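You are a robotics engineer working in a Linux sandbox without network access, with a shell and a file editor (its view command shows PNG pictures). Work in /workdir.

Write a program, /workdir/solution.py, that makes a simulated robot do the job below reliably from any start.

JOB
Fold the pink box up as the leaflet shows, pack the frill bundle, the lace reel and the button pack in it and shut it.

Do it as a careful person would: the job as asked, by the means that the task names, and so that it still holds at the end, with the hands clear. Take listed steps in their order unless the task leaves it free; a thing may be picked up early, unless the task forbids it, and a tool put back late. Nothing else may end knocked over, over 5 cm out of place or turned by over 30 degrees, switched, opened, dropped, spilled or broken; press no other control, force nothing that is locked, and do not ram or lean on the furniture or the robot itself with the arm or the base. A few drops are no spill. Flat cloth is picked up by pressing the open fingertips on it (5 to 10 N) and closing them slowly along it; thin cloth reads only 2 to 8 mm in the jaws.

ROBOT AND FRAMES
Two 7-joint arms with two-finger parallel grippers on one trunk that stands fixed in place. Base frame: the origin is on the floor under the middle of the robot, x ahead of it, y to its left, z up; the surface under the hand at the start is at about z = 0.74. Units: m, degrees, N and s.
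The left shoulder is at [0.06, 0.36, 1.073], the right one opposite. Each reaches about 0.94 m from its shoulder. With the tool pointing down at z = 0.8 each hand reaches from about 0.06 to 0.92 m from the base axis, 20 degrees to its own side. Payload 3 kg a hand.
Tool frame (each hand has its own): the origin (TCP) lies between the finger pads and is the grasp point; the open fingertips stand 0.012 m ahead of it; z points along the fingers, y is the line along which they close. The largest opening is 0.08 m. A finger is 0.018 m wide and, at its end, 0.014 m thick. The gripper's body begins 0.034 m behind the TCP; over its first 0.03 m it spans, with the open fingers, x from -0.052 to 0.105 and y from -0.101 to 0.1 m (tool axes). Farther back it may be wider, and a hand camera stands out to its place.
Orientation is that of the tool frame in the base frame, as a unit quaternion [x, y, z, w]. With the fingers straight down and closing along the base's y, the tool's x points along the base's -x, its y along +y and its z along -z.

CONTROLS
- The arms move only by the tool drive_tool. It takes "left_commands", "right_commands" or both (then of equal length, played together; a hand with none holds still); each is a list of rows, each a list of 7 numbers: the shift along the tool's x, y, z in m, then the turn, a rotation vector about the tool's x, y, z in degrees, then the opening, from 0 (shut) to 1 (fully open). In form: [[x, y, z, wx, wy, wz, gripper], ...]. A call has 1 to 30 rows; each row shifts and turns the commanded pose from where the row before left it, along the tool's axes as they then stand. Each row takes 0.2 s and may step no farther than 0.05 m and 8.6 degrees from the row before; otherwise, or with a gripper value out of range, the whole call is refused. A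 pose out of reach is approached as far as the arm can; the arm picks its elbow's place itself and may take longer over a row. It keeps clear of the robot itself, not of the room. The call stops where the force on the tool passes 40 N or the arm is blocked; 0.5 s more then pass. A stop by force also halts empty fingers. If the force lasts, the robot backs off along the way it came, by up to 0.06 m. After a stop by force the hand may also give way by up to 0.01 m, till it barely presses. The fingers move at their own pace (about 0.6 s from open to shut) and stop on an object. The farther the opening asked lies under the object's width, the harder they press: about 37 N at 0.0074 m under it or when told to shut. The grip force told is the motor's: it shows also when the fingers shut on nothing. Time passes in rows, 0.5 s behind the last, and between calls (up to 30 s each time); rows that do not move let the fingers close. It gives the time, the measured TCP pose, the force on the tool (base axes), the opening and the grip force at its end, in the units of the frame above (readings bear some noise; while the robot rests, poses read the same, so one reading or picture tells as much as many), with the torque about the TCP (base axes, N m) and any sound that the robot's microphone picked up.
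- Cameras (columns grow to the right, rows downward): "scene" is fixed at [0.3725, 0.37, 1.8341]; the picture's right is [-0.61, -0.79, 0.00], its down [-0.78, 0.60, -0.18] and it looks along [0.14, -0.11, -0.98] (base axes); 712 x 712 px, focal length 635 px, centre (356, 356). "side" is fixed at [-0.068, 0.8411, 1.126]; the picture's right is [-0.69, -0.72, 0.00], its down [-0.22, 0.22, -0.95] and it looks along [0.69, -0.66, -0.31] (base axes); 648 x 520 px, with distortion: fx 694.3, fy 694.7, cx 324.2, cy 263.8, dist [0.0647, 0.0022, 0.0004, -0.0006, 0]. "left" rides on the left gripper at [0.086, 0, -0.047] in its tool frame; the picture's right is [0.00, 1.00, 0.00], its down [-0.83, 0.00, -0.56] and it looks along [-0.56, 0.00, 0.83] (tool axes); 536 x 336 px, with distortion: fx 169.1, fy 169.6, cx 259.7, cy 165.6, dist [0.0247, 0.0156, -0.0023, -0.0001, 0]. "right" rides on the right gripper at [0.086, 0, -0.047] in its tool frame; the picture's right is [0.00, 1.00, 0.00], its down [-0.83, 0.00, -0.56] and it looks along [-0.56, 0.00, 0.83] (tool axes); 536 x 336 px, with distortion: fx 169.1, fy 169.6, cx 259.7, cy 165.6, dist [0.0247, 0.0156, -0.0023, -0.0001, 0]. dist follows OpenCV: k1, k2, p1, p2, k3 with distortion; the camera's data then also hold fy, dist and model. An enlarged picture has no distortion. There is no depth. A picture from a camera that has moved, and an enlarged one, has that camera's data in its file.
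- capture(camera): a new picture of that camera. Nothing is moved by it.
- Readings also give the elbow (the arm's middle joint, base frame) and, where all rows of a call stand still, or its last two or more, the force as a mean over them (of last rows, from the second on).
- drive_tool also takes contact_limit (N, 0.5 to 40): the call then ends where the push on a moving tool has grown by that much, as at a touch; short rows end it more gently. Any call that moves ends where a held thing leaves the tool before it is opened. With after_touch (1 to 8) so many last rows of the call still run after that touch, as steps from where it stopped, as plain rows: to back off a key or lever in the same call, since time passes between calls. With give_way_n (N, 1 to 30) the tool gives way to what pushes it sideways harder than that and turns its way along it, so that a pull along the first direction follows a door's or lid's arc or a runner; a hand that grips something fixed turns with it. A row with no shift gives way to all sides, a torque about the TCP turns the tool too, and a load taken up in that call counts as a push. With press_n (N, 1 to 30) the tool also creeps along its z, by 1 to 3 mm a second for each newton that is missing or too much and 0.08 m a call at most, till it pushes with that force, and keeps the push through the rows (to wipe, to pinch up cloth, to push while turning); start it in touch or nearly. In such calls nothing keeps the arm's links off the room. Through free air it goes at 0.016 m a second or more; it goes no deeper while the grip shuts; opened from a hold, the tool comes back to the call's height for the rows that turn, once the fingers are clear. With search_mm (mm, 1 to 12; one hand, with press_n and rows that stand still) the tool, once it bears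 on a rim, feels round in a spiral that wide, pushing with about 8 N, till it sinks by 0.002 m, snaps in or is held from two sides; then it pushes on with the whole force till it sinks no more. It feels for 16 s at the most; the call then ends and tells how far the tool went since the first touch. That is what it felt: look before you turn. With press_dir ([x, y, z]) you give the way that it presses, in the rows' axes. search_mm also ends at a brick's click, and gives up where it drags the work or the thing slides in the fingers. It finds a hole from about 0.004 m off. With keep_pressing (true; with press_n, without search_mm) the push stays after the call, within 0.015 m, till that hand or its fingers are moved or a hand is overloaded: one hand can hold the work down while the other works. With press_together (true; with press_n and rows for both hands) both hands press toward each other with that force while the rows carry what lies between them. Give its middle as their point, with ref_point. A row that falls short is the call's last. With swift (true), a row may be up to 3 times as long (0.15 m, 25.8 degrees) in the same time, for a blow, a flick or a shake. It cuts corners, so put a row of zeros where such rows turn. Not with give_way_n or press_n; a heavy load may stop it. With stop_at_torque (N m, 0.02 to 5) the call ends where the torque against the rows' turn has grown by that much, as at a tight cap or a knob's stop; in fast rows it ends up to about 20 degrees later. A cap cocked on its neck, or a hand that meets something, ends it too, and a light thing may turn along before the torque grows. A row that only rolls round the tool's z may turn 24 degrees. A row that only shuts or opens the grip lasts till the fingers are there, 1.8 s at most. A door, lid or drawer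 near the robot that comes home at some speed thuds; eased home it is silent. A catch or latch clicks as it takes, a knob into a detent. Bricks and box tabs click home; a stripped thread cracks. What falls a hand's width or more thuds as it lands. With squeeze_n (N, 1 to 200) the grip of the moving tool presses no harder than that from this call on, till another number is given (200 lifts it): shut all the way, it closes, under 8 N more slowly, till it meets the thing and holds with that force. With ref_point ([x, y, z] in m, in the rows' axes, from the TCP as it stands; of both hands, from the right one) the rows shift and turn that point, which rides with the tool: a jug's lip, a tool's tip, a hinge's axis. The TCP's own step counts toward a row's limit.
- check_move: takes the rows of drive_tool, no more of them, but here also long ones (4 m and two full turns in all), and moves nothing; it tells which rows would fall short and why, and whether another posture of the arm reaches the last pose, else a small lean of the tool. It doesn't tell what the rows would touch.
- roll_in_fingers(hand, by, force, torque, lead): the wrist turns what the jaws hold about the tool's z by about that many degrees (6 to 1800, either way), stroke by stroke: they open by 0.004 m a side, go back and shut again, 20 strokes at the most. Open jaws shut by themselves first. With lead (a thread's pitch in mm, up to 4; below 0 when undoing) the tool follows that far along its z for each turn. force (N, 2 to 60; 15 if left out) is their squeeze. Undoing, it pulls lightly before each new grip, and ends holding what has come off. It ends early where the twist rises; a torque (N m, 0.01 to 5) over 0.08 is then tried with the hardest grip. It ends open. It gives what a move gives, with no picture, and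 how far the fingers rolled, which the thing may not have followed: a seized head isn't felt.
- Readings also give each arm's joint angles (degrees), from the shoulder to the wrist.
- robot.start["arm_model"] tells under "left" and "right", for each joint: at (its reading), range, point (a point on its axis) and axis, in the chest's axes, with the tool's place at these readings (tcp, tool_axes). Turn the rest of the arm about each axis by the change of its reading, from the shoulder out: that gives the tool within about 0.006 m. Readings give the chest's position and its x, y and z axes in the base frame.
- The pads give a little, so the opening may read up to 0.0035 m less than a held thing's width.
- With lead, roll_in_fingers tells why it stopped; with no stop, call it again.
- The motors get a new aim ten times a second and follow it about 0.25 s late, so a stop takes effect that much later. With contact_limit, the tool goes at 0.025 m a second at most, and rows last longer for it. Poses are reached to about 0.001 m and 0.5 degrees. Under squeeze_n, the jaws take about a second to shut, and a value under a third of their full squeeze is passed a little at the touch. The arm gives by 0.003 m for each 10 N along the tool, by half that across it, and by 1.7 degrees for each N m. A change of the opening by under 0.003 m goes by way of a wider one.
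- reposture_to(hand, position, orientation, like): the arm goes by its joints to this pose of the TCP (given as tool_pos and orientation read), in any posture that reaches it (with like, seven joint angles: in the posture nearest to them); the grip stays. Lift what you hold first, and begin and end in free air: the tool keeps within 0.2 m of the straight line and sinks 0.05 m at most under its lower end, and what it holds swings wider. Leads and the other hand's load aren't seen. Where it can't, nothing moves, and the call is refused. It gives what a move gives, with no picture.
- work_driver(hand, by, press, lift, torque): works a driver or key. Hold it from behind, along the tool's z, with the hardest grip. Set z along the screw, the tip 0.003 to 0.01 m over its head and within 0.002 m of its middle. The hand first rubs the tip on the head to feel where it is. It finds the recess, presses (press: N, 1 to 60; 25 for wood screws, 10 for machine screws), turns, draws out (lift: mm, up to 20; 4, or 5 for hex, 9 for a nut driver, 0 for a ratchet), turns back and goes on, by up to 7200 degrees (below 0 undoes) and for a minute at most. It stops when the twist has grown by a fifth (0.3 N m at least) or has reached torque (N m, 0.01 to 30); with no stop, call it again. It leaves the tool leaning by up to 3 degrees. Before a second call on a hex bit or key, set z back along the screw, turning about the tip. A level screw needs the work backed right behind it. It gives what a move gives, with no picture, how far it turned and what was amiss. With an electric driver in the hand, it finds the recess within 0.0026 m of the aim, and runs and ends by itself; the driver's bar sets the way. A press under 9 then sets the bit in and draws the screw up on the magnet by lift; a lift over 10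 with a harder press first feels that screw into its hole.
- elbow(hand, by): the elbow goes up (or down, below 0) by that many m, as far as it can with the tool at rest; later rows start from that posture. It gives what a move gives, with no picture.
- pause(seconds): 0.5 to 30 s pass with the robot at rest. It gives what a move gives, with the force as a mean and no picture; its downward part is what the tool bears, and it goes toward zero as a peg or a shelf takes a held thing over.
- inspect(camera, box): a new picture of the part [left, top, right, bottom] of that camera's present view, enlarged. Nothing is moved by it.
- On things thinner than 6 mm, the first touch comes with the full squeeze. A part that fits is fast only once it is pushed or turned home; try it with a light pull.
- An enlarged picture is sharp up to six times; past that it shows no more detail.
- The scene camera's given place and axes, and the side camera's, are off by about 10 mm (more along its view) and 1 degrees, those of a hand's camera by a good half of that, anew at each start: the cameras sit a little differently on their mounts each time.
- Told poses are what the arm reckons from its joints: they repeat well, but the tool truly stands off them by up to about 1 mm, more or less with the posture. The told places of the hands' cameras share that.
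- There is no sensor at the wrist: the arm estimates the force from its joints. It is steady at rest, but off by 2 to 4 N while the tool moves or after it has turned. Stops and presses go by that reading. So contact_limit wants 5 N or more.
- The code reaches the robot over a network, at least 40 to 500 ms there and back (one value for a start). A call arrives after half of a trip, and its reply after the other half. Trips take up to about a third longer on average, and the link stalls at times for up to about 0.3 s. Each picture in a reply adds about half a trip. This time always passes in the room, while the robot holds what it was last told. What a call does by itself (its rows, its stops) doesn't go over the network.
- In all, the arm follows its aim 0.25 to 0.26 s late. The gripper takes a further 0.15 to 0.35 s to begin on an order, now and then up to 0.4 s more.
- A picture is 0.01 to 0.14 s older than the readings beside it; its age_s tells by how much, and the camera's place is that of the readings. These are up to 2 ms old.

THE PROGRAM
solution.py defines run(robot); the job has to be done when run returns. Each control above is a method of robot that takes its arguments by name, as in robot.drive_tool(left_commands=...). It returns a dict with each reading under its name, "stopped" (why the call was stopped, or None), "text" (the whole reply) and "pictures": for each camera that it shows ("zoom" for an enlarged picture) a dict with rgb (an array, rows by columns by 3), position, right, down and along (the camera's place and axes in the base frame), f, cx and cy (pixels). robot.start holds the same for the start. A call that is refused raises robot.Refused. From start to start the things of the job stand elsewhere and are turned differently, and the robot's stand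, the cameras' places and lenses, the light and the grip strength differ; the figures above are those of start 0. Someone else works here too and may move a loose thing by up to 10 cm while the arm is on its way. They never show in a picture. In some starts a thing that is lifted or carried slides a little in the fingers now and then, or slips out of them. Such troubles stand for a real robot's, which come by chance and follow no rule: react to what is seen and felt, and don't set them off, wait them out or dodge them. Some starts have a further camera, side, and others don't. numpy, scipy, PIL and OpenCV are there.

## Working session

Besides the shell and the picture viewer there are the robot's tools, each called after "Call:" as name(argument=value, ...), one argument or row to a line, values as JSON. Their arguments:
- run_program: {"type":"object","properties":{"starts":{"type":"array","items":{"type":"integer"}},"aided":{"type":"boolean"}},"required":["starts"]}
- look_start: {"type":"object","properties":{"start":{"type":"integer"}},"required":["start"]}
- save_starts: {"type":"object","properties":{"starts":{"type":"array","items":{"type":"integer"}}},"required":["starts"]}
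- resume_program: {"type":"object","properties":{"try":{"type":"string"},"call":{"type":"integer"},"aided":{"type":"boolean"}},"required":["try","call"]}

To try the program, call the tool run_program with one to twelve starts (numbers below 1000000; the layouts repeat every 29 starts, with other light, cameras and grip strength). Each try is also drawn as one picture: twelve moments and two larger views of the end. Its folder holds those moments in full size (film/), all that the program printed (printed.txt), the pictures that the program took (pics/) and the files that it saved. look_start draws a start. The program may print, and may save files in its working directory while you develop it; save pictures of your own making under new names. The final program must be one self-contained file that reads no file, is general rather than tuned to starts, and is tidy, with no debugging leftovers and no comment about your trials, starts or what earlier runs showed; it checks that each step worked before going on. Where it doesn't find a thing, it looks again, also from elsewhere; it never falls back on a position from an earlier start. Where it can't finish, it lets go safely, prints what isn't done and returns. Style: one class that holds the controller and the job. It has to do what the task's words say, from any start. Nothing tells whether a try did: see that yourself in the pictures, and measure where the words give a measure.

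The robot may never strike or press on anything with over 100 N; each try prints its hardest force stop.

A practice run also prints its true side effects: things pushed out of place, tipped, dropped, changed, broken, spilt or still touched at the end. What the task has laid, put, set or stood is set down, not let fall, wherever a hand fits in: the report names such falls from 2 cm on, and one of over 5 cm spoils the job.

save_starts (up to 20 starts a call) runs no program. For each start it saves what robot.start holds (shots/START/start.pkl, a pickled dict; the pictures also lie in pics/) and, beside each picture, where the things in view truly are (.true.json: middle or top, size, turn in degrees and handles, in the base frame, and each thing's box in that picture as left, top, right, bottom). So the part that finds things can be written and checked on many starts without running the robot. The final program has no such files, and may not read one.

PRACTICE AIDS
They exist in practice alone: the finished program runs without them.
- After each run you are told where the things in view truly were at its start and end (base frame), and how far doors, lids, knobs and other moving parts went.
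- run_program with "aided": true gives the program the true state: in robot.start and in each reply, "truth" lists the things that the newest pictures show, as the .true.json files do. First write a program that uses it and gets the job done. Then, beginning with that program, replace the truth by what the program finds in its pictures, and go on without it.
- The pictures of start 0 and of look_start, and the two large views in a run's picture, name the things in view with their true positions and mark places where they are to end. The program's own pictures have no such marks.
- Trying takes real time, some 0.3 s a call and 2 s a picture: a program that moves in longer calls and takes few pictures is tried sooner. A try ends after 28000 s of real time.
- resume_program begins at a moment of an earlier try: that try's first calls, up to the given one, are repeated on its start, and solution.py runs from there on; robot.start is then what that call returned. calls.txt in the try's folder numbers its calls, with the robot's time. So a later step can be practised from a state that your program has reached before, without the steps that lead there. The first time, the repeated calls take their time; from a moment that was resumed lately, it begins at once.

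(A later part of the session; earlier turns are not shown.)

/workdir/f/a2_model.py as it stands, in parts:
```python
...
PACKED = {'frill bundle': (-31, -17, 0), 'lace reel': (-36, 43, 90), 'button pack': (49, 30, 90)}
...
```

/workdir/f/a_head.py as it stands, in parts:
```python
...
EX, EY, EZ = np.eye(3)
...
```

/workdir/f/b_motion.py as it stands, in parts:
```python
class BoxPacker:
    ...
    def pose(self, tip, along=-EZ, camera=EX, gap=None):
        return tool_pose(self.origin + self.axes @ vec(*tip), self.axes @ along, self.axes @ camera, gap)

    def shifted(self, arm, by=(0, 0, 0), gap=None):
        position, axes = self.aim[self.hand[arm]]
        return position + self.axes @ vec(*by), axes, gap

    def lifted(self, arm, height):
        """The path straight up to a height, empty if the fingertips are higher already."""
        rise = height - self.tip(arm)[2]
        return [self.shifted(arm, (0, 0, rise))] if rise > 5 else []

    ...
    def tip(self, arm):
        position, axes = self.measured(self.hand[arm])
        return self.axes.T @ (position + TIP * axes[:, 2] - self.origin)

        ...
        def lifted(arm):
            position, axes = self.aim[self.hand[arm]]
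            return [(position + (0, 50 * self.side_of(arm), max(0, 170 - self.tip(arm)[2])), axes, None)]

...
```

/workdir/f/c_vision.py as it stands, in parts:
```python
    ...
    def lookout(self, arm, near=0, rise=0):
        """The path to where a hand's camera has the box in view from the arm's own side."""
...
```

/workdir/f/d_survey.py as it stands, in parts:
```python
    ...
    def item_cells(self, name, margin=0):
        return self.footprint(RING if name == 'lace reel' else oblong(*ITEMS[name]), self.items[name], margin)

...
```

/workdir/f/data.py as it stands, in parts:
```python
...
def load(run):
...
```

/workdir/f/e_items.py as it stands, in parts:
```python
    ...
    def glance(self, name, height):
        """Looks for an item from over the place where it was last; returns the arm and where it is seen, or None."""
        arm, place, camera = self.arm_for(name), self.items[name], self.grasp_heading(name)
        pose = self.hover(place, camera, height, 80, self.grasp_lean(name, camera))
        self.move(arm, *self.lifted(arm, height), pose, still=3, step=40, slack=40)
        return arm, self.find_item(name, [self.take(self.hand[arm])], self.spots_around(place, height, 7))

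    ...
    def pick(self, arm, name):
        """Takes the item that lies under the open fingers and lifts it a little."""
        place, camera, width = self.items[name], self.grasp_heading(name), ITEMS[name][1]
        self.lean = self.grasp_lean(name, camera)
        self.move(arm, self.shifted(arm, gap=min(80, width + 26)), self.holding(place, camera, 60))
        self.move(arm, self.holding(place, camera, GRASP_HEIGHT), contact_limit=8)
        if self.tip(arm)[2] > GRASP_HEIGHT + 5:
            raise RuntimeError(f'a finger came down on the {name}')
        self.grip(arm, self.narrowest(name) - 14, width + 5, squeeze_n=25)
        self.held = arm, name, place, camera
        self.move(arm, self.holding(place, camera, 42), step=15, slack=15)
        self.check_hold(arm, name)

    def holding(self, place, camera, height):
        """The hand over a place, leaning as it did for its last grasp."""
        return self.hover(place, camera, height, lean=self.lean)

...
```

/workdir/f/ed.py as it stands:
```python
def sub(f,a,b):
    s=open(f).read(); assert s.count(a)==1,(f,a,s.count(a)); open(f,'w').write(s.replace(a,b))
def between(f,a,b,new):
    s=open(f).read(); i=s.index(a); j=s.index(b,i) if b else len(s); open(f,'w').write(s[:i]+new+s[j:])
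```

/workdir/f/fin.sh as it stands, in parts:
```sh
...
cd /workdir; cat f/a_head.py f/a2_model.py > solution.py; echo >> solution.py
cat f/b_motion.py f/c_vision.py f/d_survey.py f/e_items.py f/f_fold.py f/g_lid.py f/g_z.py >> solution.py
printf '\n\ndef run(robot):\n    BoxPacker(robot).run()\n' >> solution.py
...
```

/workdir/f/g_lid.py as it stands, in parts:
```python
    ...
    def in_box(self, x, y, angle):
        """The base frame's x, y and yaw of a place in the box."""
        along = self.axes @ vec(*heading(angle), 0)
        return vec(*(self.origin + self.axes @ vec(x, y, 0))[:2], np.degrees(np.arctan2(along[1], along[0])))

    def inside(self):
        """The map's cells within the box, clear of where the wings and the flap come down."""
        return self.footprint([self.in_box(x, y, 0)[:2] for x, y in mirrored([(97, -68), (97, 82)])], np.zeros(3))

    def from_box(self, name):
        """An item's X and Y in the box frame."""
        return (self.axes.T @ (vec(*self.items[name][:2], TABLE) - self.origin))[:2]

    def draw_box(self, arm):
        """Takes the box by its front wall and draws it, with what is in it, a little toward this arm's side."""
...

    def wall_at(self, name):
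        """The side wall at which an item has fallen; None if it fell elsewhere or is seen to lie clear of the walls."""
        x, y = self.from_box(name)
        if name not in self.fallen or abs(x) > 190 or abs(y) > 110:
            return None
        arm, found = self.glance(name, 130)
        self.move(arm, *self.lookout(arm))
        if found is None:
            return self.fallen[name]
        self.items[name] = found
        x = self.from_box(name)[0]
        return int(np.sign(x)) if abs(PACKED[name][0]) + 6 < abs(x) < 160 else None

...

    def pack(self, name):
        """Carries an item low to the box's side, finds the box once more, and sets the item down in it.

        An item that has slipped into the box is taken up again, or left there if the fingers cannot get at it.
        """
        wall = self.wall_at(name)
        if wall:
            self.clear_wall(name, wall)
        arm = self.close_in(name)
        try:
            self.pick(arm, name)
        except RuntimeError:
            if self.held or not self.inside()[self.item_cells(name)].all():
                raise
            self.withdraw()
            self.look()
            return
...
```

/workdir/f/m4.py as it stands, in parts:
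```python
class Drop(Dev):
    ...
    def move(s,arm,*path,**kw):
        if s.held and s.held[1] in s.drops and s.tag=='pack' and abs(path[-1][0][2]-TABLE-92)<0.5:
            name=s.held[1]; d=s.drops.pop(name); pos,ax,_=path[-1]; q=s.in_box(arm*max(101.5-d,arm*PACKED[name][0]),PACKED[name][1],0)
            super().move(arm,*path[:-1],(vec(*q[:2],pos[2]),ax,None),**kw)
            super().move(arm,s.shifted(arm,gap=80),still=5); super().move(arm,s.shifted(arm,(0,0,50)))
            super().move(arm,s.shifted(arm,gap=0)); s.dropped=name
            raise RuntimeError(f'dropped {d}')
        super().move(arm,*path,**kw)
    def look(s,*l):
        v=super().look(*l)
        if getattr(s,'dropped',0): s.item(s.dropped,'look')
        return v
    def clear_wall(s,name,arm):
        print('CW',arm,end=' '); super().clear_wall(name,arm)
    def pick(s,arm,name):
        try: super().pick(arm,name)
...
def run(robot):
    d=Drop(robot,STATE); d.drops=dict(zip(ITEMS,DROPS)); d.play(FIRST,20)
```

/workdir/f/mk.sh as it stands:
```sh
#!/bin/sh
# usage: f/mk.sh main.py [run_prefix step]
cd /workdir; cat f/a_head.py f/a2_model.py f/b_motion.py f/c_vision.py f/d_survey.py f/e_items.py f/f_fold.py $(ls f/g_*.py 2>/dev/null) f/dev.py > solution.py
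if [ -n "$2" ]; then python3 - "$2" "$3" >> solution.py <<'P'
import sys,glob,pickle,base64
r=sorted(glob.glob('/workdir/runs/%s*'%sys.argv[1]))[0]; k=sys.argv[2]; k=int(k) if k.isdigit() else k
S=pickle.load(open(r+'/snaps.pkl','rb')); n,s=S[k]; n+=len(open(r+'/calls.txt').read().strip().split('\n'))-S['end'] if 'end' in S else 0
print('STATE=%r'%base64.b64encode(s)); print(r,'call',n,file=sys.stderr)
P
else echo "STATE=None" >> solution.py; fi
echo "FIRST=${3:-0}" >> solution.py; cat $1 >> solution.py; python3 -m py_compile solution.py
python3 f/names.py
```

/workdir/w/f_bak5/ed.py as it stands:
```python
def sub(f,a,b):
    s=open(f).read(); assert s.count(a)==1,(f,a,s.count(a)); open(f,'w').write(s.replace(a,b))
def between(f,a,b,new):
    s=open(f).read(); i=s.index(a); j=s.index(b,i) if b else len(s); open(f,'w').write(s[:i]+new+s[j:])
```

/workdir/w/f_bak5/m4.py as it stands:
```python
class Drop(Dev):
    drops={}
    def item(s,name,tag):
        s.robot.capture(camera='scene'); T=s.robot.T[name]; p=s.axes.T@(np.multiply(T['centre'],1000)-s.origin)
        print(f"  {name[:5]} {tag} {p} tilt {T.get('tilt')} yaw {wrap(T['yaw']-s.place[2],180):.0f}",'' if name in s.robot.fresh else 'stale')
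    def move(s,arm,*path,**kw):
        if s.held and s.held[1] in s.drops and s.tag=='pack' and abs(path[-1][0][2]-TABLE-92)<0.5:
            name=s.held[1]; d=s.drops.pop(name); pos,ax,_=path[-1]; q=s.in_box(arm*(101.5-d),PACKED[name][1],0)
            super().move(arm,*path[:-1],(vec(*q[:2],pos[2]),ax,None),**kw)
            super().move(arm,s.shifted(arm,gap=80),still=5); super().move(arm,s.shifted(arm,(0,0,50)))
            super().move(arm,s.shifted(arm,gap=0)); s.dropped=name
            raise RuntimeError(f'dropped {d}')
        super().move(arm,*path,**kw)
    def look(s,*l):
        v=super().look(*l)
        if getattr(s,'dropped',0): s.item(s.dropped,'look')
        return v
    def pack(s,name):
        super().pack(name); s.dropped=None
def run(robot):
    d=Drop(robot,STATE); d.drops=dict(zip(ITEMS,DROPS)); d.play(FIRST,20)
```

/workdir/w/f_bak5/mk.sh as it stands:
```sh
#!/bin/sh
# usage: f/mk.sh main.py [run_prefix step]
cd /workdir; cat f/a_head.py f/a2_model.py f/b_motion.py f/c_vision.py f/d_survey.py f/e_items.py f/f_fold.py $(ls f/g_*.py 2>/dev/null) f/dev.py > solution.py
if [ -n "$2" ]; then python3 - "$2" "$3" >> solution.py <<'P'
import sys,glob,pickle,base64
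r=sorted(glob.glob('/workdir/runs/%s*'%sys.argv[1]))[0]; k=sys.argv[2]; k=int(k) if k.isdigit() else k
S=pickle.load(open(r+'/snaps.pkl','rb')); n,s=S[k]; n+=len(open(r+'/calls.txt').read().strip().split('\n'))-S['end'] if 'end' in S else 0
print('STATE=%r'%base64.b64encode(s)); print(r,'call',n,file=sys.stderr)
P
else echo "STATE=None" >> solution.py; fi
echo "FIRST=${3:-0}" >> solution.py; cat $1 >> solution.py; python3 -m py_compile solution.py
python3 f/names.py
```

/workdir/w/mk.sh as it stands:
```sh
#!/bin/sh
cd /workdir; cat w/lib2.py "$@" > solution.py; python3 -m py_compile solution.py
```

Call:
resume_program(
  try="117_start81",
  call=343,
  aided=true,
)

```text
start 81: the program ran to its end; ended at 1485 s after 423 calls; force stops 0; side effects: box buttons was dropped, not set down; button pack was let fall 4 cm into its place; picture: runs/124_start81/film.png
truly, at the start (base frame, m): pink box middle [0.513, 0.079, 0.741], turned -178.0 degrees; frill bundle middle [0.502, 0.461, 0.75], turned 171.0 degrees; pink box inside top [0.513, 0.077, 0.743], turned -178.0 degrees; lace reel middle [0.406, -0.344, 0.75], turned 88.0 degrees; button pack middle [0.568, -0.331, 0.75], turned 93.0 degrees; pink box lid flap middle [0.526, -0.231, 0.741], turned to 0.0 degrees (shut 90.0, open 0.0); pink box wall top middle [0.507, 0.217, 0.741], turned to -0.0 degrees (shut 90.0, open 0.0); pink box inner wall middle [0.506, 0.246, 0.741], turned to -0.0 degrees (shut 90.0, open 0.0); pink box front wall middle [0.508, 0.187, 0.741], turned to -0.0 degrees (shut 90.0, open 0.0); pink box left front ear middle [0.636, 0.192, 0.741], turned to -0.0 degrees (shut 90.0, open 0.0); pink box lid middle [0.522, -0.132, 0.741], turned to 0.0 degrees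 (shut 90.0, open 0.0); pink box right lid wing middle [0.404, -0.14, 0.741], turned to 0.0 degrees (shut 90.0, open 0.0); pink box left lid wing middle [0.639, -0.131, 0.741], turned to 0.0 degrees (shut 90.0, open 0.0); pink box right front ear middle [0.38, 0.181, 0.741], turned to -0.0 degrees (shut 90.0, open 0.0); pink box left side middle [0.641, 0.084, 0.741], turned to 0.0 degrees (shut 90.0, open 0.0); box leaflet middle [0.806, 0.107, 0.873], turned -85.0 degrees
truly, at the end (base frame, m): pink box middle [0.483, -0.004, 0.741], turned -91.0 degrees; frill bundle middle [0.467, 0.028, 0.753], turned 91.0 degrees; pink box inside top [0.484, -0.004, 0.743], turned -91.0 degrees; lace reel middle [0.523, 0.038, 0.753], turned -82.0 degrees; button pack middle [0.513, -0.051, 0.753], turned -2.0 degrees; pink box right side middle [0.48, -0.106, 0.768], turned to 88.6 degrees (shut 90.0, open 0.0); pink box left side middle [0.485, 0.098, 0.768], turned to 89.5 degrees (shut 90.0, open 0.0); pink box right back ear middle [0.562, -0.079, 0.769], turned to 83.4 degrees (shut 90.0, open 0.0); pink box right lid wing middle [0.664, -0.107, 0.83], turned to 85.5 degrees (shut 90.0, open 0.0); pink box left back ear middle [0.565, 0.067, 0.768], turned to 84.8 degrees (shut 90.0, open 0.0); pink box left lid wing middle [0.668, 0.09, 0.83], turned to 88.2 degrees (shut 90.0, open 0.0); pink box wall top middle [0.404, -0.002, 0.795], turned to 79.6 degrees (shut 90.0, open 0.0); pink box inner wall middle [0.408, -0.002, 0.77], turned to 99.5 degrees (shut 90.0, open 0.0); pink box front wall middle [0.401, -0.002, 0.768], turned to 89.6 degrees (shut 90.0, open 0.0); pink box back wall middle [0.587, -0.006, 0.756], turned to 33.0 degrees (shut 90.0, open 0.0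); pink box lid middle [0.674, -0.008, 0.811], turned to -1.4 degrees (shut 90.0, open 0.0)
truly, parts that move: pink box lid flap turns from 90 (shut) to 0 (open) degrees: 0 at the start, 0 to 61.8 on the way, 61.7 at the end; pink box wall top turns from 90 (shut) to 0 (open) degrees: -0 at the start, -0 to 80.7 on the way, 79.6 at the end; pink box inner wall turns from 90 (shut) to 0 (open) degrees: -0 at the start, -0 to 100.5 on the way, 99.5 at the end; pink box front wall turns from 90 (shut) to 0 (open) degrees: -0 at the start, -0 to 89.7 on the way, 89.6 at the end; pink box left front ear turns from 90 (shut) to 0 (open) degrees: -0 at the start, -0 to 89.6 on the way, 89.6 at the end; pink box lid turns from 90 (shut) to 0 (open) degrees: 0 at the start, -1.5 to 0.1 on the way, -1.4 at the end; pink box right lid wing turns from 90 (shut) to 0 (open) degrees: 0 at the start, 0 to 85.8 on the way, 85.5 at the end; pink box left lid wing turns from 90 (shut) to 0 (open) degrees: 0 at the start, 0 to 88.4 on the way, 88.2 at the end
17; Trying again, as dropped 2.
Nothing was put back, as the frill bundle slipped from the fingers.
f(-101,-18,64)t0 CW -1 f(-145,-13,30)t30 f(-145,-15,30)t31 f(-146,-16,31)t31 f(-145,-17,31)t31   frill z121 e[ 10.5 -11.2  12. ]
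Trying again, as the frill bundle does not lie where it is seen.
Trying again, as the fingers shut at 23 mm.
  strayed 129 left [ -3.5   0.8 -16.3] [-0.3 -0.6 -0.1]
f(-168,-7,10)t0 f(-153,-12,10)t0 CW -1 f(-222,-12,10)t0 f(-216,-15,10)t0 f(-214,-17,10)t0 f(-208,-20,10)t0 f(-204,-22,10)t0 f(-32,-17,13)t0 18; Trying again, as dropped 7.
Nothing was put back, as the lace reel slipped from the fingers.
l(87,41,29)t90  l?CW 1 l(85,39,29)t90 l(50,38,13)t180   settle 2 [0.3 2.2] [0.3 1. ]
l(48,37,13)t180 l(43,37,13)t180 l(42,36,13)t180 l(-42,39,13)t180 19; Trying again, as dropped 0.
Nothing was put back, as the button pack slipped from the fingers.
b(60,28,13)t180 CW 1 b(60,29,13)t180 b(61,28,13)t180 b(60,28,13)t180 b(60,27,13)t180 b(47,28,13)t180 PICK: a finger came down on the button pack b(46,29,13)t180 t 1484.5 calls 423 0 eNb=83 |-0,-2 y-0 t0
```

```bash
cd /workdir; python3 - <<'E'
import pickle,numpy as np
tr=pickle.load(open('runs/124_start81/trace.pkl','rb'))
for n,k,tag,o in tr:
    if o.get('stopped') and k=='drive_tool':
        h='left' if 'left hand' in o['stopped'] else 'right'
        print(n,h[0],np.round(np.array(o[h+'_tool_pos'])*1000-(0,0,752),1),np.round(o[h+'_contact_force'],1),round(o[h+'_finger_gap']*1000))
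E
```

```text
55 l [471.3  16.9  62.3] [-1.1  0.2 -1.6] 0
57 l [469.8  14.6  61.4] [-1.4 -0.6  2.9] 0
65 l [472.4 -70.3  24.1] [-0.6 -1.7 -1. ] 0
73 l [471.9 -64.6  24.1] [-0.5  1.7 -0.8] 0
82 l [472.1 -60.1  23.9] [-0.9 -0.7  2.9] 0
168 l [468.6 -54.5  24. ] [-0.3 -2.3 -0.7] 0
175 l [469.2 -47.2  35.6] [-0.5 -3.3  0.9] 0
182 l [469.9 -45.4  24. ] [-0.7  1.3  2.7] 0
190 l [469.7 -40.9  23.9] [ 1.4 -2.2  1.2] 0
212 l [462.2 -88.2  12.1] [1.8 0.1 0.4] 51
275 r [ 526.  -151.7   54.9] [ 1.3  0.2 -0.2] 0
283 r [ 524.5 -151.5   23.7] [ 1.3 -0.9  2. ] 0
292 r [ 526.1 -150.2   23.3] [ 1.   1.1 -1.8] 0
300 r [ 527.1 -124.9   23.8] [ 0.1 -1.   0.3] 0
381 r [514.2 -81.2  25.8] [0.3 0.3 0.7] 0
389 r [513.8 -83.3  26.1] [0.4 0.6 1.1] 0
396 r [514.2 -87.3  32.2] [0.6 1.8 2.6] 0
403 r [514.3 -88.9  23. ] [ 1.  -0.2  1.3] 0
416 r [516.  -42.9  24.9] [-0.9  0.2  1.4] 66
```

```bash
cd /workdir/f; cat > e.py <<'E'
from ed import *
def between(f,a,b,new):
    s=open(f).read(); i=s.index(a); j=s.index(b,i); open(f,'w').write(s[:i]+new+s[j:])
between('g_lid.py',"    def wall_at(","    def pack(",'''    def stroke(self, arm, y, start, end, low):
        """The shut fingers come down till they are low or meet something, and draw it from one X to another."""
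        def at(x, height):
            return self.pose((arm * x, np.clip(y, -50, 45), height), camera=-EY, gap=0)

        self.move(arm, *self.lifted(arm, 125), at(start, 125), at(start, 105), step=25)
        self.move(arm, at(start, low), contact_limit=8)
        height = self.tip(arm)[2]
        sink = 10 if height > max(27, low + 2) else 2
        self.move(arm, at(start, height - 2), at(end, height - sink), contact_limit=25)

    def clear_wall(self, name):
        """Works an item that has fallen at a side wall, where it may lean or stand on its edge, away from that wall.

        The box is drawn away from what lies outside it; what lies inside is drawn toward the box's middle.
        """
        goal = abs(PACKED[name][0]) - 6
        for _ in range(4):
            x, y = self.from_box(name)
            if abs(x) > 190 or abs(y) > 110:
                return
            arm, found = self.glance(name, 170)
            self.move(arm, *self.lookout(arm))
            self.items[name] = self.in_box(self.fallen[name] * 88, y, PACKED[name][2]) if found is None else found
            x, y = self.from_box(name)
            arm, x = int(np.sign(x)), abs(x)
            if not goal + 10 < x < 175:
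                return
            if x > 85:
                self.draw_box(-arm)
                self.stroke(arm, y, 140, 225, 33)
            if x < 115:
                if x > 65:
                    self.stroke(arm, y, 146, 32, 63)
                self.stroke(arm, y, min(x, 69), min(x, 69) - x + goal, 16)
            self.look()

''')
sub('g_lid.py',"""        wall = self.wall_at(name)
        if wall:
            self.clear_wall(name, wall)
""","""        if name in self.fallen:
            self.clear_wall(name)
""")
sub('e_items.py',"""        self.move(arm, self.shifted(arm, gap=min(80, width + 26)), self.holding(place, camera, 60))
""","""        opening = width + (14 if self.inside()[self.item_cells(name)].all() else 26)
        self.move(arm, self.shifted(arm, gap=opening), self.holding(place, camera, 60))
""")
E
python3 e.py
python3 - <<'E'
for f in ('m4.py','m5.py'):
    s=open(f).read()
    s=s.replace("""    def clear_wall(s,name,arm):
        print('CW',arm,end=' '); super().clear_wall(name,arm)
""","""    def draw_box(s,arm):
        print('DRAW',end=' '); super().draw_box(arm)
    def stroke(s,arm,y,a,b,low):
        super().stroke(arm,y,a,b,low); t=s.tip(arm); print(f'S{a:.0f}>{abs(t[0]):.0f}z{t[2]:.0f}',end=' ')
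""")
    open(f,'w').write(s)
E
cd ..; f/mk.sh f/m5.py
```

```text
(no output)
```

```bash
cd /workdir; f/mk.sh f/m4.py 117_start81 17; sed -i 's/d.play(FIRST,20)/d.play(FIRST,19)/' solution.py; echo "DROPS=(5,7,0); TRIES=3" >> solution.py
```

```text
undefined DROPS 1602/workdir/runs/117_start81 call 343
```

Call:
resume_program(
  try="117_start81",
  call=343,
  aided=true,
)

```text
start 81: the program ran to its end; ended at 1124 s after 240 calls; force stops 2, the hardest at 40 N; side effects: none; picture: runs/125_start81/film.png
truly, at the start (base frame, m): pink box middle [0.513, 0.079, 0.741], turned -178.0 degrees; frill bundle middle [0.502, 0.461, 0.75], turned 171.0 degrees; pink box inside top [0.513, 0.077, 0.743], turned -178.0 degrees; lace reel middle [0.406, -0.344, 0.75], turned 88.0 degrees; button pack middle [0.568, -0.331, 0.75], turned 93.0 degrees; pink box lid flap middle [0.526, -0.231, 0.741], turned to 0.0 degrees (shut 90.0, open 0.0); pink box wall top middle [0.507, 0.217, 0.741], turned to -0.0 degrees (shut 90.0, open 0.0); pink box inner wall middle [0.506, 0.246, 0.741], turned to -0.0 degrees (shut 90.0, open 0.0); pink box front wall middle [0.508, 0.187, 0.741], turned to -0.0 degrees (shut 90.0, open 0.0); pink box left front ear middle [0.636, 0.192, 0.741], turned to -0.0 degrees (shut 90.0, open 0.0); pink box lid middle [0.522, -0.132, 0.741], turned to 0.0 degrees (shut 90.0, open 0.0); pink box right lid wing middle [0.404, -0.14, 0.741], turned to 0.0 degrees (shut 90.0, open 0.0); pink box left lid wing middle [0.639, -0.131, 0.741], turned to 0.0 degrees (shut 90.0, open 0.0); pink box right front ear middle [0.38, 0.181, 0.741], turned to -0.0 degrees (shut 90.0, open 0.0); pink box left side middle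 [0.641, 0.084, 0.741], turned to 0.0 degrees (shut 90.0, open 0.0); box leaflet middle [0.806, 0.107, 0.873], turned -85.0 degrees
truly, at the end (base frame, m): pink box middle [0.485, 0.05, 0.741], turned -90.0 degrees; frill bundle middle [0.469, 0.08, 0.753], turned 90.0 degrees; pink box inside top [0.486, 0.05, 0.743], turned -90.0 degrees; lace reel middle [0.528, 0.091, 0.753], turned -81.0 degrees; button pack middle [0.524, -0.396, 0.75], turned 90.0 degrees; pink box right side middle [0.484, -0.052, 0.768], turned to 88.7 degrees (shut 90.0, open 0.0); pink box left side middle [0.485, 0.152, 0.768], turned to 89.6 degrees (shut 90.0, open 0.0); pink box right back ear middle [0.565, -0.024, 0.769], turned to 84.0 degrees (shut 90.0, open 0.0); pink box right lid wing middle [0.663, -0.05, 0.834], turned to 85.7 degrees (shut 90.0, open 0.0); pink box left back ear middle [0.566, 0.122, 0.768], turned to 85.4 degrees (shut 90.0, open 0.0); pink box left lid wing middle [0.665, 0.146, 0.834], turned to 88.3 degrees (shut 90.0, open 0.0); pink box wall top middle [0.406, 0.05, 0.795], turned to 80.2 degrees (shut 90.0, open 0.0); pink box inner wall middle [0.41, 0.05, 0.77], turned to 98.9 degrees (shut 90.0, open 0.0); pink box front wall middle [0.403, 0.05, 0.768], turned to 89.5 degrees (shut 90.0, open 0.0); pink box back wall middle [0.588, 0.049, 0.757], turned to 35.3 degrees (shut 90.0, open 0.0); pink scarf middle [0.745, 0.459, 0.758], its own corners [[0.784, 0.434, 0.741], [0.845, 0.54, 0.741], [0.65, 0.552, 0.741], [0.616, 0.391, 0.741]], 37% lying open
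truly, parts that move: pink box lid flap turns from 90 (shut) to 0 (open) degrees: 0 at the start, 0 to 61.8 on the way, 61.8 at the end; pink box wall top turns from 90 (shut) to 0 (open) degrees: -0 at the start, -0 to 80.7 on the way, 80.2 at the end; pink box inner wall turns from 90 (shut) to 0 (open) degrees: -0 at the start, -0 to 100 on the way, 98.9 at the end; pink box front wall turns from 90 (shut) to 0 (open) degrees: -0 at the start, -0 to 89.6 on the way, 89.5 at the end; pink box left front ear turns from 90 (shut) to 0 (open) degrees: -0 at the start, -0 to -0 on the way, -0 at the end; pink box lid turns from 90 (shut) to 0 (open) degrees: 0 at the start, -1 to 0.1 on the way, -1 at the end; pink box right lid wing turns from 90 (shut) to 0 (open) degrees: 0 at the start, 0 to 85.8 on the way, 85.7 at the end; pink box left lid wing turns from 90 (shut) to 0 (open) degrees: 0 at the start, 0 to 88.4 on the way, 88.3 at the end
17; Trying again, as dropped 5.
Nothing was put back, as the frill bundle slipped from the fingers.
f(-86,-18,48)t64 DRAW f(-85,-19,48)t63 S140>224z31 S146>31z61 S69>60z23 f(-41,-12,13)t0 S40>25z23 f(-43,-11,13)t0 S45>40z23 f(-41,-12,13)t0 S44>25z23 f(-43,-10,13)t0 f(-30,-17,13)t0 18; Trying again, as dropped 7.
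Nothing was put back, as the lace reel slipped from the fingers.
l(85,42,29)t90  l?DRAW l(85,39,29)t90 S140>225z32 S146>32z61 S69>12z45 l(52,37,13)t180 S53>30z23 S51>31z23   settle 2 [0.6 2.1] [0.5 0.5]
l(51,36,13)t180 S50>31z23 l(49,35,13)t180 l(-41,41,13)t180 t 1123.4 calls 240 90 eNb=84 |0,-2 y-0 t0
```

```bash
cd /workdir; python3 - <<'E'
import pickle,numpy as np
tr=pickle.load(open('runs/125_start81/trace.pkl','rb'))
last=None
for i,(n,k,tag,o) in enumerate(tr):
    if k=='drive_tool' and (o.get('stopped') or last):
        h=last if not o.get('stopped') else 'left' if 'left hand' in o['stopped'] else 'right'
        print(n,h[0],np.round(np.array(o[h+'_tool_pos'])*1000-(0,0,752),1),np.round(o[h+'_contact_force'],1),(o.get('stopped') or '')[8:110])
        last=h if o.get('stopped') else None
E
```

```text
59 l [431.6  -0.8  22.8] [1.2 2.7 1.1] in row 2 (left hand): the force on the tool changed by as much as was asked; the commanded pose now li
60 l [429.8  -8.7  22.9] [ 0.3 -0.8 -0.5] in row 2 (left hand): the force on the tool passed its limit at 40 N (the readings are from after the 
61 l [460.7 211.9 189. ] [ 1.1  0.1 -0.3] 
71 l [470.8 -30.2  22.9] [-1.  -0.6  1.7] in row 2 (left hand): the force on the tool changed by as much as was asked; the commanded pose now li
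72 l [470.9 -45.2  22.7] [-0.2  4.8  2.1] 
82 l [471.1 -38.   22.8] [-1.9  1.4  1.6] in row 2 (left hand): the force on the tool changed by as much as was asked; the commanded pose now li
83 l [472.7 -42.3  22.7] [ 0.2 -0.4  0.2] in row 2 (left hand): the force on the tool passed its limit at 40 N (the readings are from after the 
84 l [458.3 197.6 189. ] [ 1.7  1.2 -2. ] 
93 l [473.3 -38.1  22.7] [ 0.5 -0.1  1. ] in row 2 (left hand): the force on the tool changed by as much as was asked; the commanded pose now li
94 l [473.3 -57.7  22.9] [0.6 4.1 6. ] 
105 r [473.7 -52.2  11. ] [ 0.9 -1.8  1.8] in row 2 (right hand): the force on the tool changed by as much as was asked; the commanded pose now l
106 r [473.7 -53.   11.1] [ 0.6 -1.1  0.9] 
110 r [466.7 -66.4  11. ] [ 1.1 -0.4  0.5] in row 2 (right hand): the force on the tool changed by as much as was asked; the commanded pose now l
111 r [466.7 -66.4  11. ] [ 0.9 -0.5  0.1] 
175 r [528.2 -67.4  54.7] [-0.6  0.5 -0.9] in row 2 (right hand): the force on the tool changed by as much as was asked; the commanded pose now l
176 r [525.6  -9.9  44.5] [-0.7  0.8  1.1] 
187 r [524.3 -51.4  23.4] [-0.8 -1.8 -1. ] in row 2 (right hand): the force on the tool changed by as much as was asked; the commanded pose now l
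188 r [523.9 -28.9  23.2] [ 0.1 -1.3  6.4] 
199 r [523.7 -29.8  23.5] [ 0.4 -0.5 -0.4] in row 2 (right hand): the force on the tool changed by as much as was asked; the commanded pose now l
200 r [523.1  -8.9  23.3] [-0.2 -3.3  4. ] 
211 r [522.8  -9.   23.2] [-1.3 -2.3 -0.1] in row 2 (right hand): the force on the tool changed by as much as was asked; the commanded pose now l
212 r [523.8   9.8  23.4] [ 1.  -2.7  5.8] 
```

```bash
cd /workdir/f; cat > e.py <<'E'
from ed import *
def between(f,a,b,new):
    s=open(f).read(); i=s.index(a); j=s.index(b,i); open(f,'w').write(s[:i]+new+s[j:])
between('g_lid.py',"    def stroke(","    def pack(",'''    def stroke(self, arm, y, start, end, low):
        """The shut fingers come down till they are low or meet something, and draw it from one X to another."""
        def at(x, height):
            return self.pose((arm * x, np.clip(y, -50, 45), height), camera=-EY, gap=0)

        self.move(arm, *self.lifted(arm, 125), at(start, 125), at(start, 105), step=25)
        self.move(arm, at(start, low), contact_limit=8)
        height = self.tip(arm)[2]
        self.move(arm, at(start, max(height - 2, low)), at(end, max(height - 10, low)), contact_limit=20)

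    def clear_wall(self, name):
        """Lays an item flat that has fallen at a side wall, where it may lean or stand on its edge.

        The box is drawn away from what lies outside it, and the fingers stroke away from the wall on either side.
        """
        for _ in range(3):
            x, y = self.from_box(name)
            if abs(x) > 190 or abs(y) > 110:
                return
            arm, found = self.glance(name, 170)
            self.move(arm, *self.lookout(arm))
            self.items[name] = self.in_box(self.fallen[name] * 88, y, PACKED[name][2]) if found is None else found
            x, y = self.from_box(name)
            arm, x = int(np.sign(x)), abs(x)
            if x > 175 or self.inside()[self.item_cells(name, 5)].all():
                return
            if x > 85:
                self.draw_box(-arm)
                self.stroke(arm, y, 140, 225, 31)
            if x < 115:
                self.stroke(arm, y, 146, 32, 61)
                self.stroke(arm, y, 69, abs(PACKED[name][0]) - 15, 28)
            self.look()

''')
E
python3 e.py; cd ..; f/mk.sh f/m5.py
```

```text
(no output)
```

Call:
run_program(
  starts=[87,88,91,93,94,95,98,99,100,101],
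  aided=true,
)

```text
start 87: the program ran to its end; ended at 949 s after 496 calls; force stops 1, the hardest at 40 N; side effects: none; picture: runs/126_start87/film.png
truly, at the start (base frame, m): pink box middle [0.589, 0.255, 0.741], turned 166.0 degrees; frill bundle middle [0.508, 0.54, 0.75], turned -177.0 degrees; pink box inside top [0.589, 0.254, 0.743], turned 166.0 degrees; lace reel middle [0.629, -0.276, 0.75], turned -14.0 degrees; button pack middle [0.641, -0.136, 0.75], turned -23.0 degrees; pink box right front ear middle [0.491, 0.391, 0.741], turned to -0.0 degrees (shut 90.0, open 0.0); pink box lid flap middle [0.513, -0.045, 0.741], turned to 0.0 degrees (shut 90.0, open 0.0); pink box front wall middle [0.616, 0.36, 0.741], turned to -0.0 degrees (shut 90.0, open 0.0); pink box wall top middle [0.623, 0.389, 0.741], turned to -0.0 degrees (shut 90.0, open 0.0); pink box right side middle [0.465, 0.287, 0.741], turned to 0.0 degrees (shut 90.0, open 0.0); pink box inner wall middle [0.63, 0.418, 0.741], turned to -0.0 degrees (shut 90.0, open 0.0); pink box lid middle [0.537, 0.051, 0.741], turned to 0.0 degrees (shut 90.0, open 0.0); pink box right lid wing middle [0.423, 0.076, 0.741], turned to 0.0 degrees (shut 90.0, open 0.0); pink box left lid wing middle [0.65, 0.018, 0.741], turned to 0.0 degrees (shut 90.0, open 0.0); pink box right back ear middle [0.439, 0.183, 0.741], turned to 0.0 degrees (shut 90.0, open 0.0); pink box left front ear middle [0.74, 0.328, 0.741], turned to -0.0 degrees (shut 90.0, open 0.0)
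truly, at the end (base frame, m): pink box middle [0.481, 0.0, 0.741], turned -90.0 degrees; frill bundle middle [0.465, 0.153, 0.75], turned 90.0 degrees; pink box inside top [0.482, 0.0, 0.743], turned -90.0 degrees; lace reel middle [0.568, -0.38, 0.75], turned -14.0 degrees; button pack middle [0.458, -0.375, 0.75], turned 1.0 degrees; pink box left front ear middle [0.402, 0.072, 0.768], turned to 89.6 degrees (shut 90.0, open 0.0); pink box right side middle [0.481, -0.102, 0.768], turned to 88.7 degrees (shut 90.0, open 0.0); pink box left side middle [0.48, 0.102, 0.768], turned to 90.3 degrees (shut 90.0, open 0.0); pink box right lid wing middle [0.657, -0.097, 0.837], turned to 86.4 degrees (shut 90.0, open 0.0); pink box right front ear middle [0.403, -0.073, 0.769], turned to 89.7 degrees (shut 90.0, open 0.0); pink box right back ear middle [0.562, -0.072, 0.769], turned to 84.2 degrees (shut 90.0, open 0.0); pink box wall top middle [0.402, 0.0, 0.795], turned to 80.9 degrees (shut 90.0, open 0.0); pink box front wall middle [0.399, 0.0, 0.768], turned to 89.5 degrees (shut 90.0, open 0.0); pink box inner wall middle [0.406, 0.0, 0.77], turned to 98.2 degrees (shut 90.0, open 0.0); yellow t-shirt middle [0.772, -0.344, 0.748], its own corners (two of the hem, then the upper outer ends) [[0.838, -0.223, 0.742], [0.831, -0.224, 0.756], [0.909, -0.324, 0.749], [0.918, -0.335, 0.75]], the middle of its top edge [0.676, -0.246, 0.763], 32% lying open; pink box left back ear middle [0.56, 0.073, 0.768], turned to 86.4 degrees (shut 90.0, open 0.0)
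truly, parts that move: pink box right front ear turns from 90 (shut) to 0 (open) degrees: -0 at the start, -19.4 to 143 on the way, 89.7 at the end; pink box lid flap turns from 90 (shut) to 0 (open) degrees: 0 at the start, -0.4 to 106.9 on the way, 61.4 at the end; pink box front wall turns from 90 (shut) to 0 (open) degrees: -0 at the start, -0 to 90.5 on the way, 89.5 at the end; pink box wall top turns from 90 (shut) to 0 (open) degrees: -0 at the start, -0 to 98.3 on the way, 80.9 at the end; pink box right side turns from 90 (shut) to 0 (open) degrees: 0 at the start, -0.3 to 144.9 on the way, 88.7 at the end; pink box inner wall turns from 90 (shut) to 0 (open) degrees: -0 at the start, -0 to 108.5 on the way, 98.2 at the end; pink box lid turns from 90 (shut) to 0 (open) degrees: 0 at the start, -0.7 to 10.7 on the way, 1.2 at the end; pink box right lid wing turns from 90 (shut) to 0 (open) degrees: 0 at the start, -0.1 to 147.6 on the way, 86.4 at the end
as dropped 2.
Nothing was put back, as the frill bundle slipped from the fingers.
f(-101,-17,64)t0 S146>31z62 S69>15z29 f(-133,-16,38)t46   frill z122 e[15.2 -5.  29.9]
PICK: a finger came down on the frill bundle Trying again, as a finger came down on the frill bundle.
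f(-153,-14,10)t0 f(-152,-15,10)t0 S146>32z61 S69>16z28 f(-153,-16,10)t0   STOP 457: F(-211,-262,130) F(-1,-3,-4) g79.9 L(450,-66,290) F(0,1,0) g79.9 fw=90 wt=81 iw=98 bw=36 fl=61 sF=90 wF=89 eFf=90 eFb=86 sN=89 wN=86 eNf=90 eNb=84 |0,-1 y-0 t0
    ['left hand out of reach, approached as far as the arm can: row 6 (row 6: joint 2, 4 at its end (1 is at the shoulder); short by 0.016 m and 6.0 degrees']
Trying again, as a pose is out of reach.
   460 ['row 3 (row 3: joint 2, 4 at its end (1 is at the shoulder); short by 0.008 m and 0.0 degrees)']
f(-152,-17,10)t0   STOP 466: F(-264,-213,142) F(-2,-2,-2) g79.9 L(280,-20,190) F(-2,-1,0) g79.9  |1,-2 y-0 t0
    ['left hand out of reach, approached as far as the arm can: row 18 (row 18: joint 2, 4 at its end (1 is at the shoulder); short by 0.014 m and 8.0 degre']
Trying again, as a pose is out of reach.
   469 ['row 4 (row 4: joint 2, 4 at its end (1 is at the shoulder); short by 0.01 m and 0.0 degrees)']
f(-152,-16,10)t0   STOP 475: F(-264,-212,142) F(-1,-2,-3) g79.9 L(281,-20,190) F(0,-1,-1) g79.9  |1,-2 y-0 t0
    ['left hand out of reach, approached as far as the arm can: row 18 (row 18: joint 2, 4 at its end (1 is at the shoulder); short by 0.014 m and 8.0 degre']
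Trying again, as a pose is out of reach.
   478 ['row 4 (row 4: joint 2, 4 at its end (1 is at the shoulder); short by 0.007 m and 0.0 degrees)']
f(-153,-17,10)t0   STOP 484: F(-264,-213,142) F(-1,-1,-2) g79.9 L(280,-20,190) F(-1,-1,-0) g79.9  |1,-2 y-0 t0
    ['left hand out of reach, approached as far as the arm can: row 18 (row 18: joint 2, 4 at its end (1 is at the shoulder); short by 0.014 m and 8.0 degre']
Trying again, as a pose is out of reach.
   487 ['row 4 (row 4: joint 2, 4 at its end (1 is at the shoulder); short by 0.01 m and 0.0 degrees)']
f(-152,-16,10)t0   STOP 493: F(-264,-212,142) F(-1,-2,-2) g79.9 L(281,-20,190) F(0,-1,-1) g79.9  |1,-2 y-0 t0
    ['left hand out of reach, approached as far as the arm can: row 18 (row 18: joint 2, 4 at its end (1 is at the shoulder); short by 0.014 m and 8.0 degre']
FAILED a pose is out of reach
   496 ['row 4 (row 4: joint 2, 4 at its end (1 is at the shoulder); short by 0.007 m and 0.0 degrees)']
t 948.9 calls 496  |1,-2 y-0 t0

start 88: the program ran to its end; ended at 1117 s after 538 calls; force stops 0; side effects: box buttons was dropped, not set down; picture: runs/126_start88/film.png
truly, at the start (base frame, m): pink box middle [0.589, 0.149, 0.741], turned 172.0 degrees; frill bundle middle [0.434, 0.408, 0.75], turned 158.0 degrees; pink box inside top [0.589, 0.147, 0.743], turned 172.0 degrees; lace reel middle [0.454, -0.421, 0.75], turned -168.0 degrees; button pack middle [0.606, -0.362, 0.75], turned -61.0 degrees; pink box right front ear middle [0.479, 0.274, 0.741], turned to -0.0 degrees (shut 90.0, open 0.0); pink box front wall middle [0.605, 0.256, 0.741], turned to -0.0 degrees (shut 90.0, open 0.0); pink box wall top middle [0.61, 0.286, 0.741], turned to -0.0 degrees (shut 90.0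, open 0.0); pink box right side middle [0.463, 0.168, 0.741], turned to 0.0 degrees (shut 90.0, open 0.0); pink box inner wall middle [0.614, 0.315, 0.741], turned to -0.0 degrees (shut 90.0, open 0.0); pink box lid flap middle [0.544, -0.157, 0.741], turned to 0.0 degrees (shut 90.0, open 0.0); pink box left front ear middle [0.732, 0.237, 0.741], turned to -0.0 degrees (shut 90.0, open 0.0); pink box right back ear middle [0.447, 0.061, 0.741], turned to 0.0 degrees (shut 90.0, open 0.0); pink box back wall middle [0.574, 0.042, 0.741], turned to -0.0 degrees (shut 90.0, open 0.0); pink box lid middle [0.558, -0.06, 0.741], turned to 0.0 degrees (shut 90.0, open 0.0); pink box left side middle [0.716, 0.13, 0.741], turned to 0.0 degrees (shut 90.0, open 0.0)
truly, at the end (base frame, m): pink box middle [0.481, 0.033, 0.741], turned -179.0 degrees; frill bundle middle [0.513, 0.05, 0.753], turned 0.0 degrees; pink box inside top [0.481, 0.032, 0.743], turned -179.0 degrees; lace reel middle [0.518, -0.011, 0.753], turned 48.0 degrees; button pack middle [0.422, 0.001, 0.753], turned 91.0 degrees; pink box wall top middle [0.48, 0.112, 0.795], turned to 81.0 degrees (shut 90.0, open 0.0); pink box front wall middle [0.48, 0.115, 0.768], turned to 89.5 degrees (shut 90.0, open 0.0); pink box inner wall middle [0.48, 0.108, 0.77], turned to 98.2 degrees (shut 90.0, open 0.0); pink box lid flap middle [0.48, 0.105, 0.771], turned to 89.4 degrees (shut 90.0, open 0.0); pink box left front ear middle [0.552, 0.113, 0.768], turned to 89.6 degrees (shut 90.0, open 0.0); pink box right front ear middle [0.407, 0.111, 0.768], turned to 89.6 degrees (shut 90.0, open 0.0); pink box lid middle [0.481, 0.028, 0.794], turned to 90.7 degrees (shut 90.0, open 0.0); pink box left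 lid wing middle [0.578, 0.033, 0.773], turned to 88.9 degrees (shut 90.0, open 0.0); pink box right lid wing middle [0.383, 0.03, 0.773], turned to 88.0 degrees (shut 90.0, open 0.0); pink box left side middle [0.583, 0.035, 0.768], turned to 89.6 degrees (shut 90.0, open 0.0); pink box right side middle [0.379, 0.032, 0.768], turned to 89.3 degrees (shut 90.0, open 0.0)
truly, parts that move: pink box right front ear turns from 90 (shut) to 0 (open) degrees: -0 at the start, -17.4 to 143.3 on the way, 89.6 at the end; pink box front wall turns from 90 (shut) to 0 (open) degrees: -0 at the start, -0 to 90.5 on the way, 89.5 at the end; pink box wall top turns from 90 (shut) to 0 (open) degrees: -0 at the start, -0 to 98.2 on the way, 81 at the end; pink box right side turns from 90 (shut) to 0 (open) degrees: 0 at the start, -0.2 to 144 on the way, 89.3 at the end; pink box inner wall turns from 90 (shut) to 0 (open) degrees: -0 at the start, -0 to 109.6 on the way, 98.2 at the end; pink box lid flap turns from 90 (shut) to 0 (open) degrees: 0 at the start, -0.4 to 113 on the way, 89.4 at the end; pink box left front ear turns from 90 (shut) to 0 (open) degrees: -0 at the start, -26.7 to 145.8 on the way, 89.6 at the end; pink box right back ear turns from 90 (shut) to 0 (open) degrees: 0 at the start, -17.6 to 141.9 on the way, 89.6 at the end
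0; 1; 2; 3; 4; 5; 6; 7; 8; 9; 10; 11; Trying again, as the fingers shut at 0 mm.
12; 13; 14; 15; 16; 17; Trying again, as dropped 96.
Nothing was put back, as the frill bundle slipped from the fingers.
f(-33,-17,13)t0 f(-32,-17,13)t0 18; Trying again, as dropped -12.
Nothing was put back, as the lace reel slipped from the fingers.
l(177,43,10)t180 l(-36,43,13)t180 19;   STOP 454: F(-280,-21,190) F(-2,-1,-1) g80.0 L(395,84,42) F(2,0,-0) g0.0 fw=90 wt=81 iw=98 bw=38 fl=62 sF=90 wF=89 eFf=90 eFb=86 sN=89 wN=86 eNf=90 eNb=85 |-0,-2 y-0 t0
    []
Trying again, as stopped in row 1 (right hand): the held thing left the tool; the commanded pose is now the measured one.
Nothing was put back, as the button pack slipped from the fingers.
Trying again, as dropped 1.
Nothing was put back, as the button pack slipped from the fingers.
b(60,29,13)t180 PICK: a finger came down on the button pack b(59,28,13)t180 20; t 1116.0 calls 538 90 eNb=90 |1,-0 y-0 t0

start 91: the program ran to its end; ended at 1421 s after 637 calls; force stops 0; side effects: box buttons was dropped, not set down; picture: runs/126_start91/film.png
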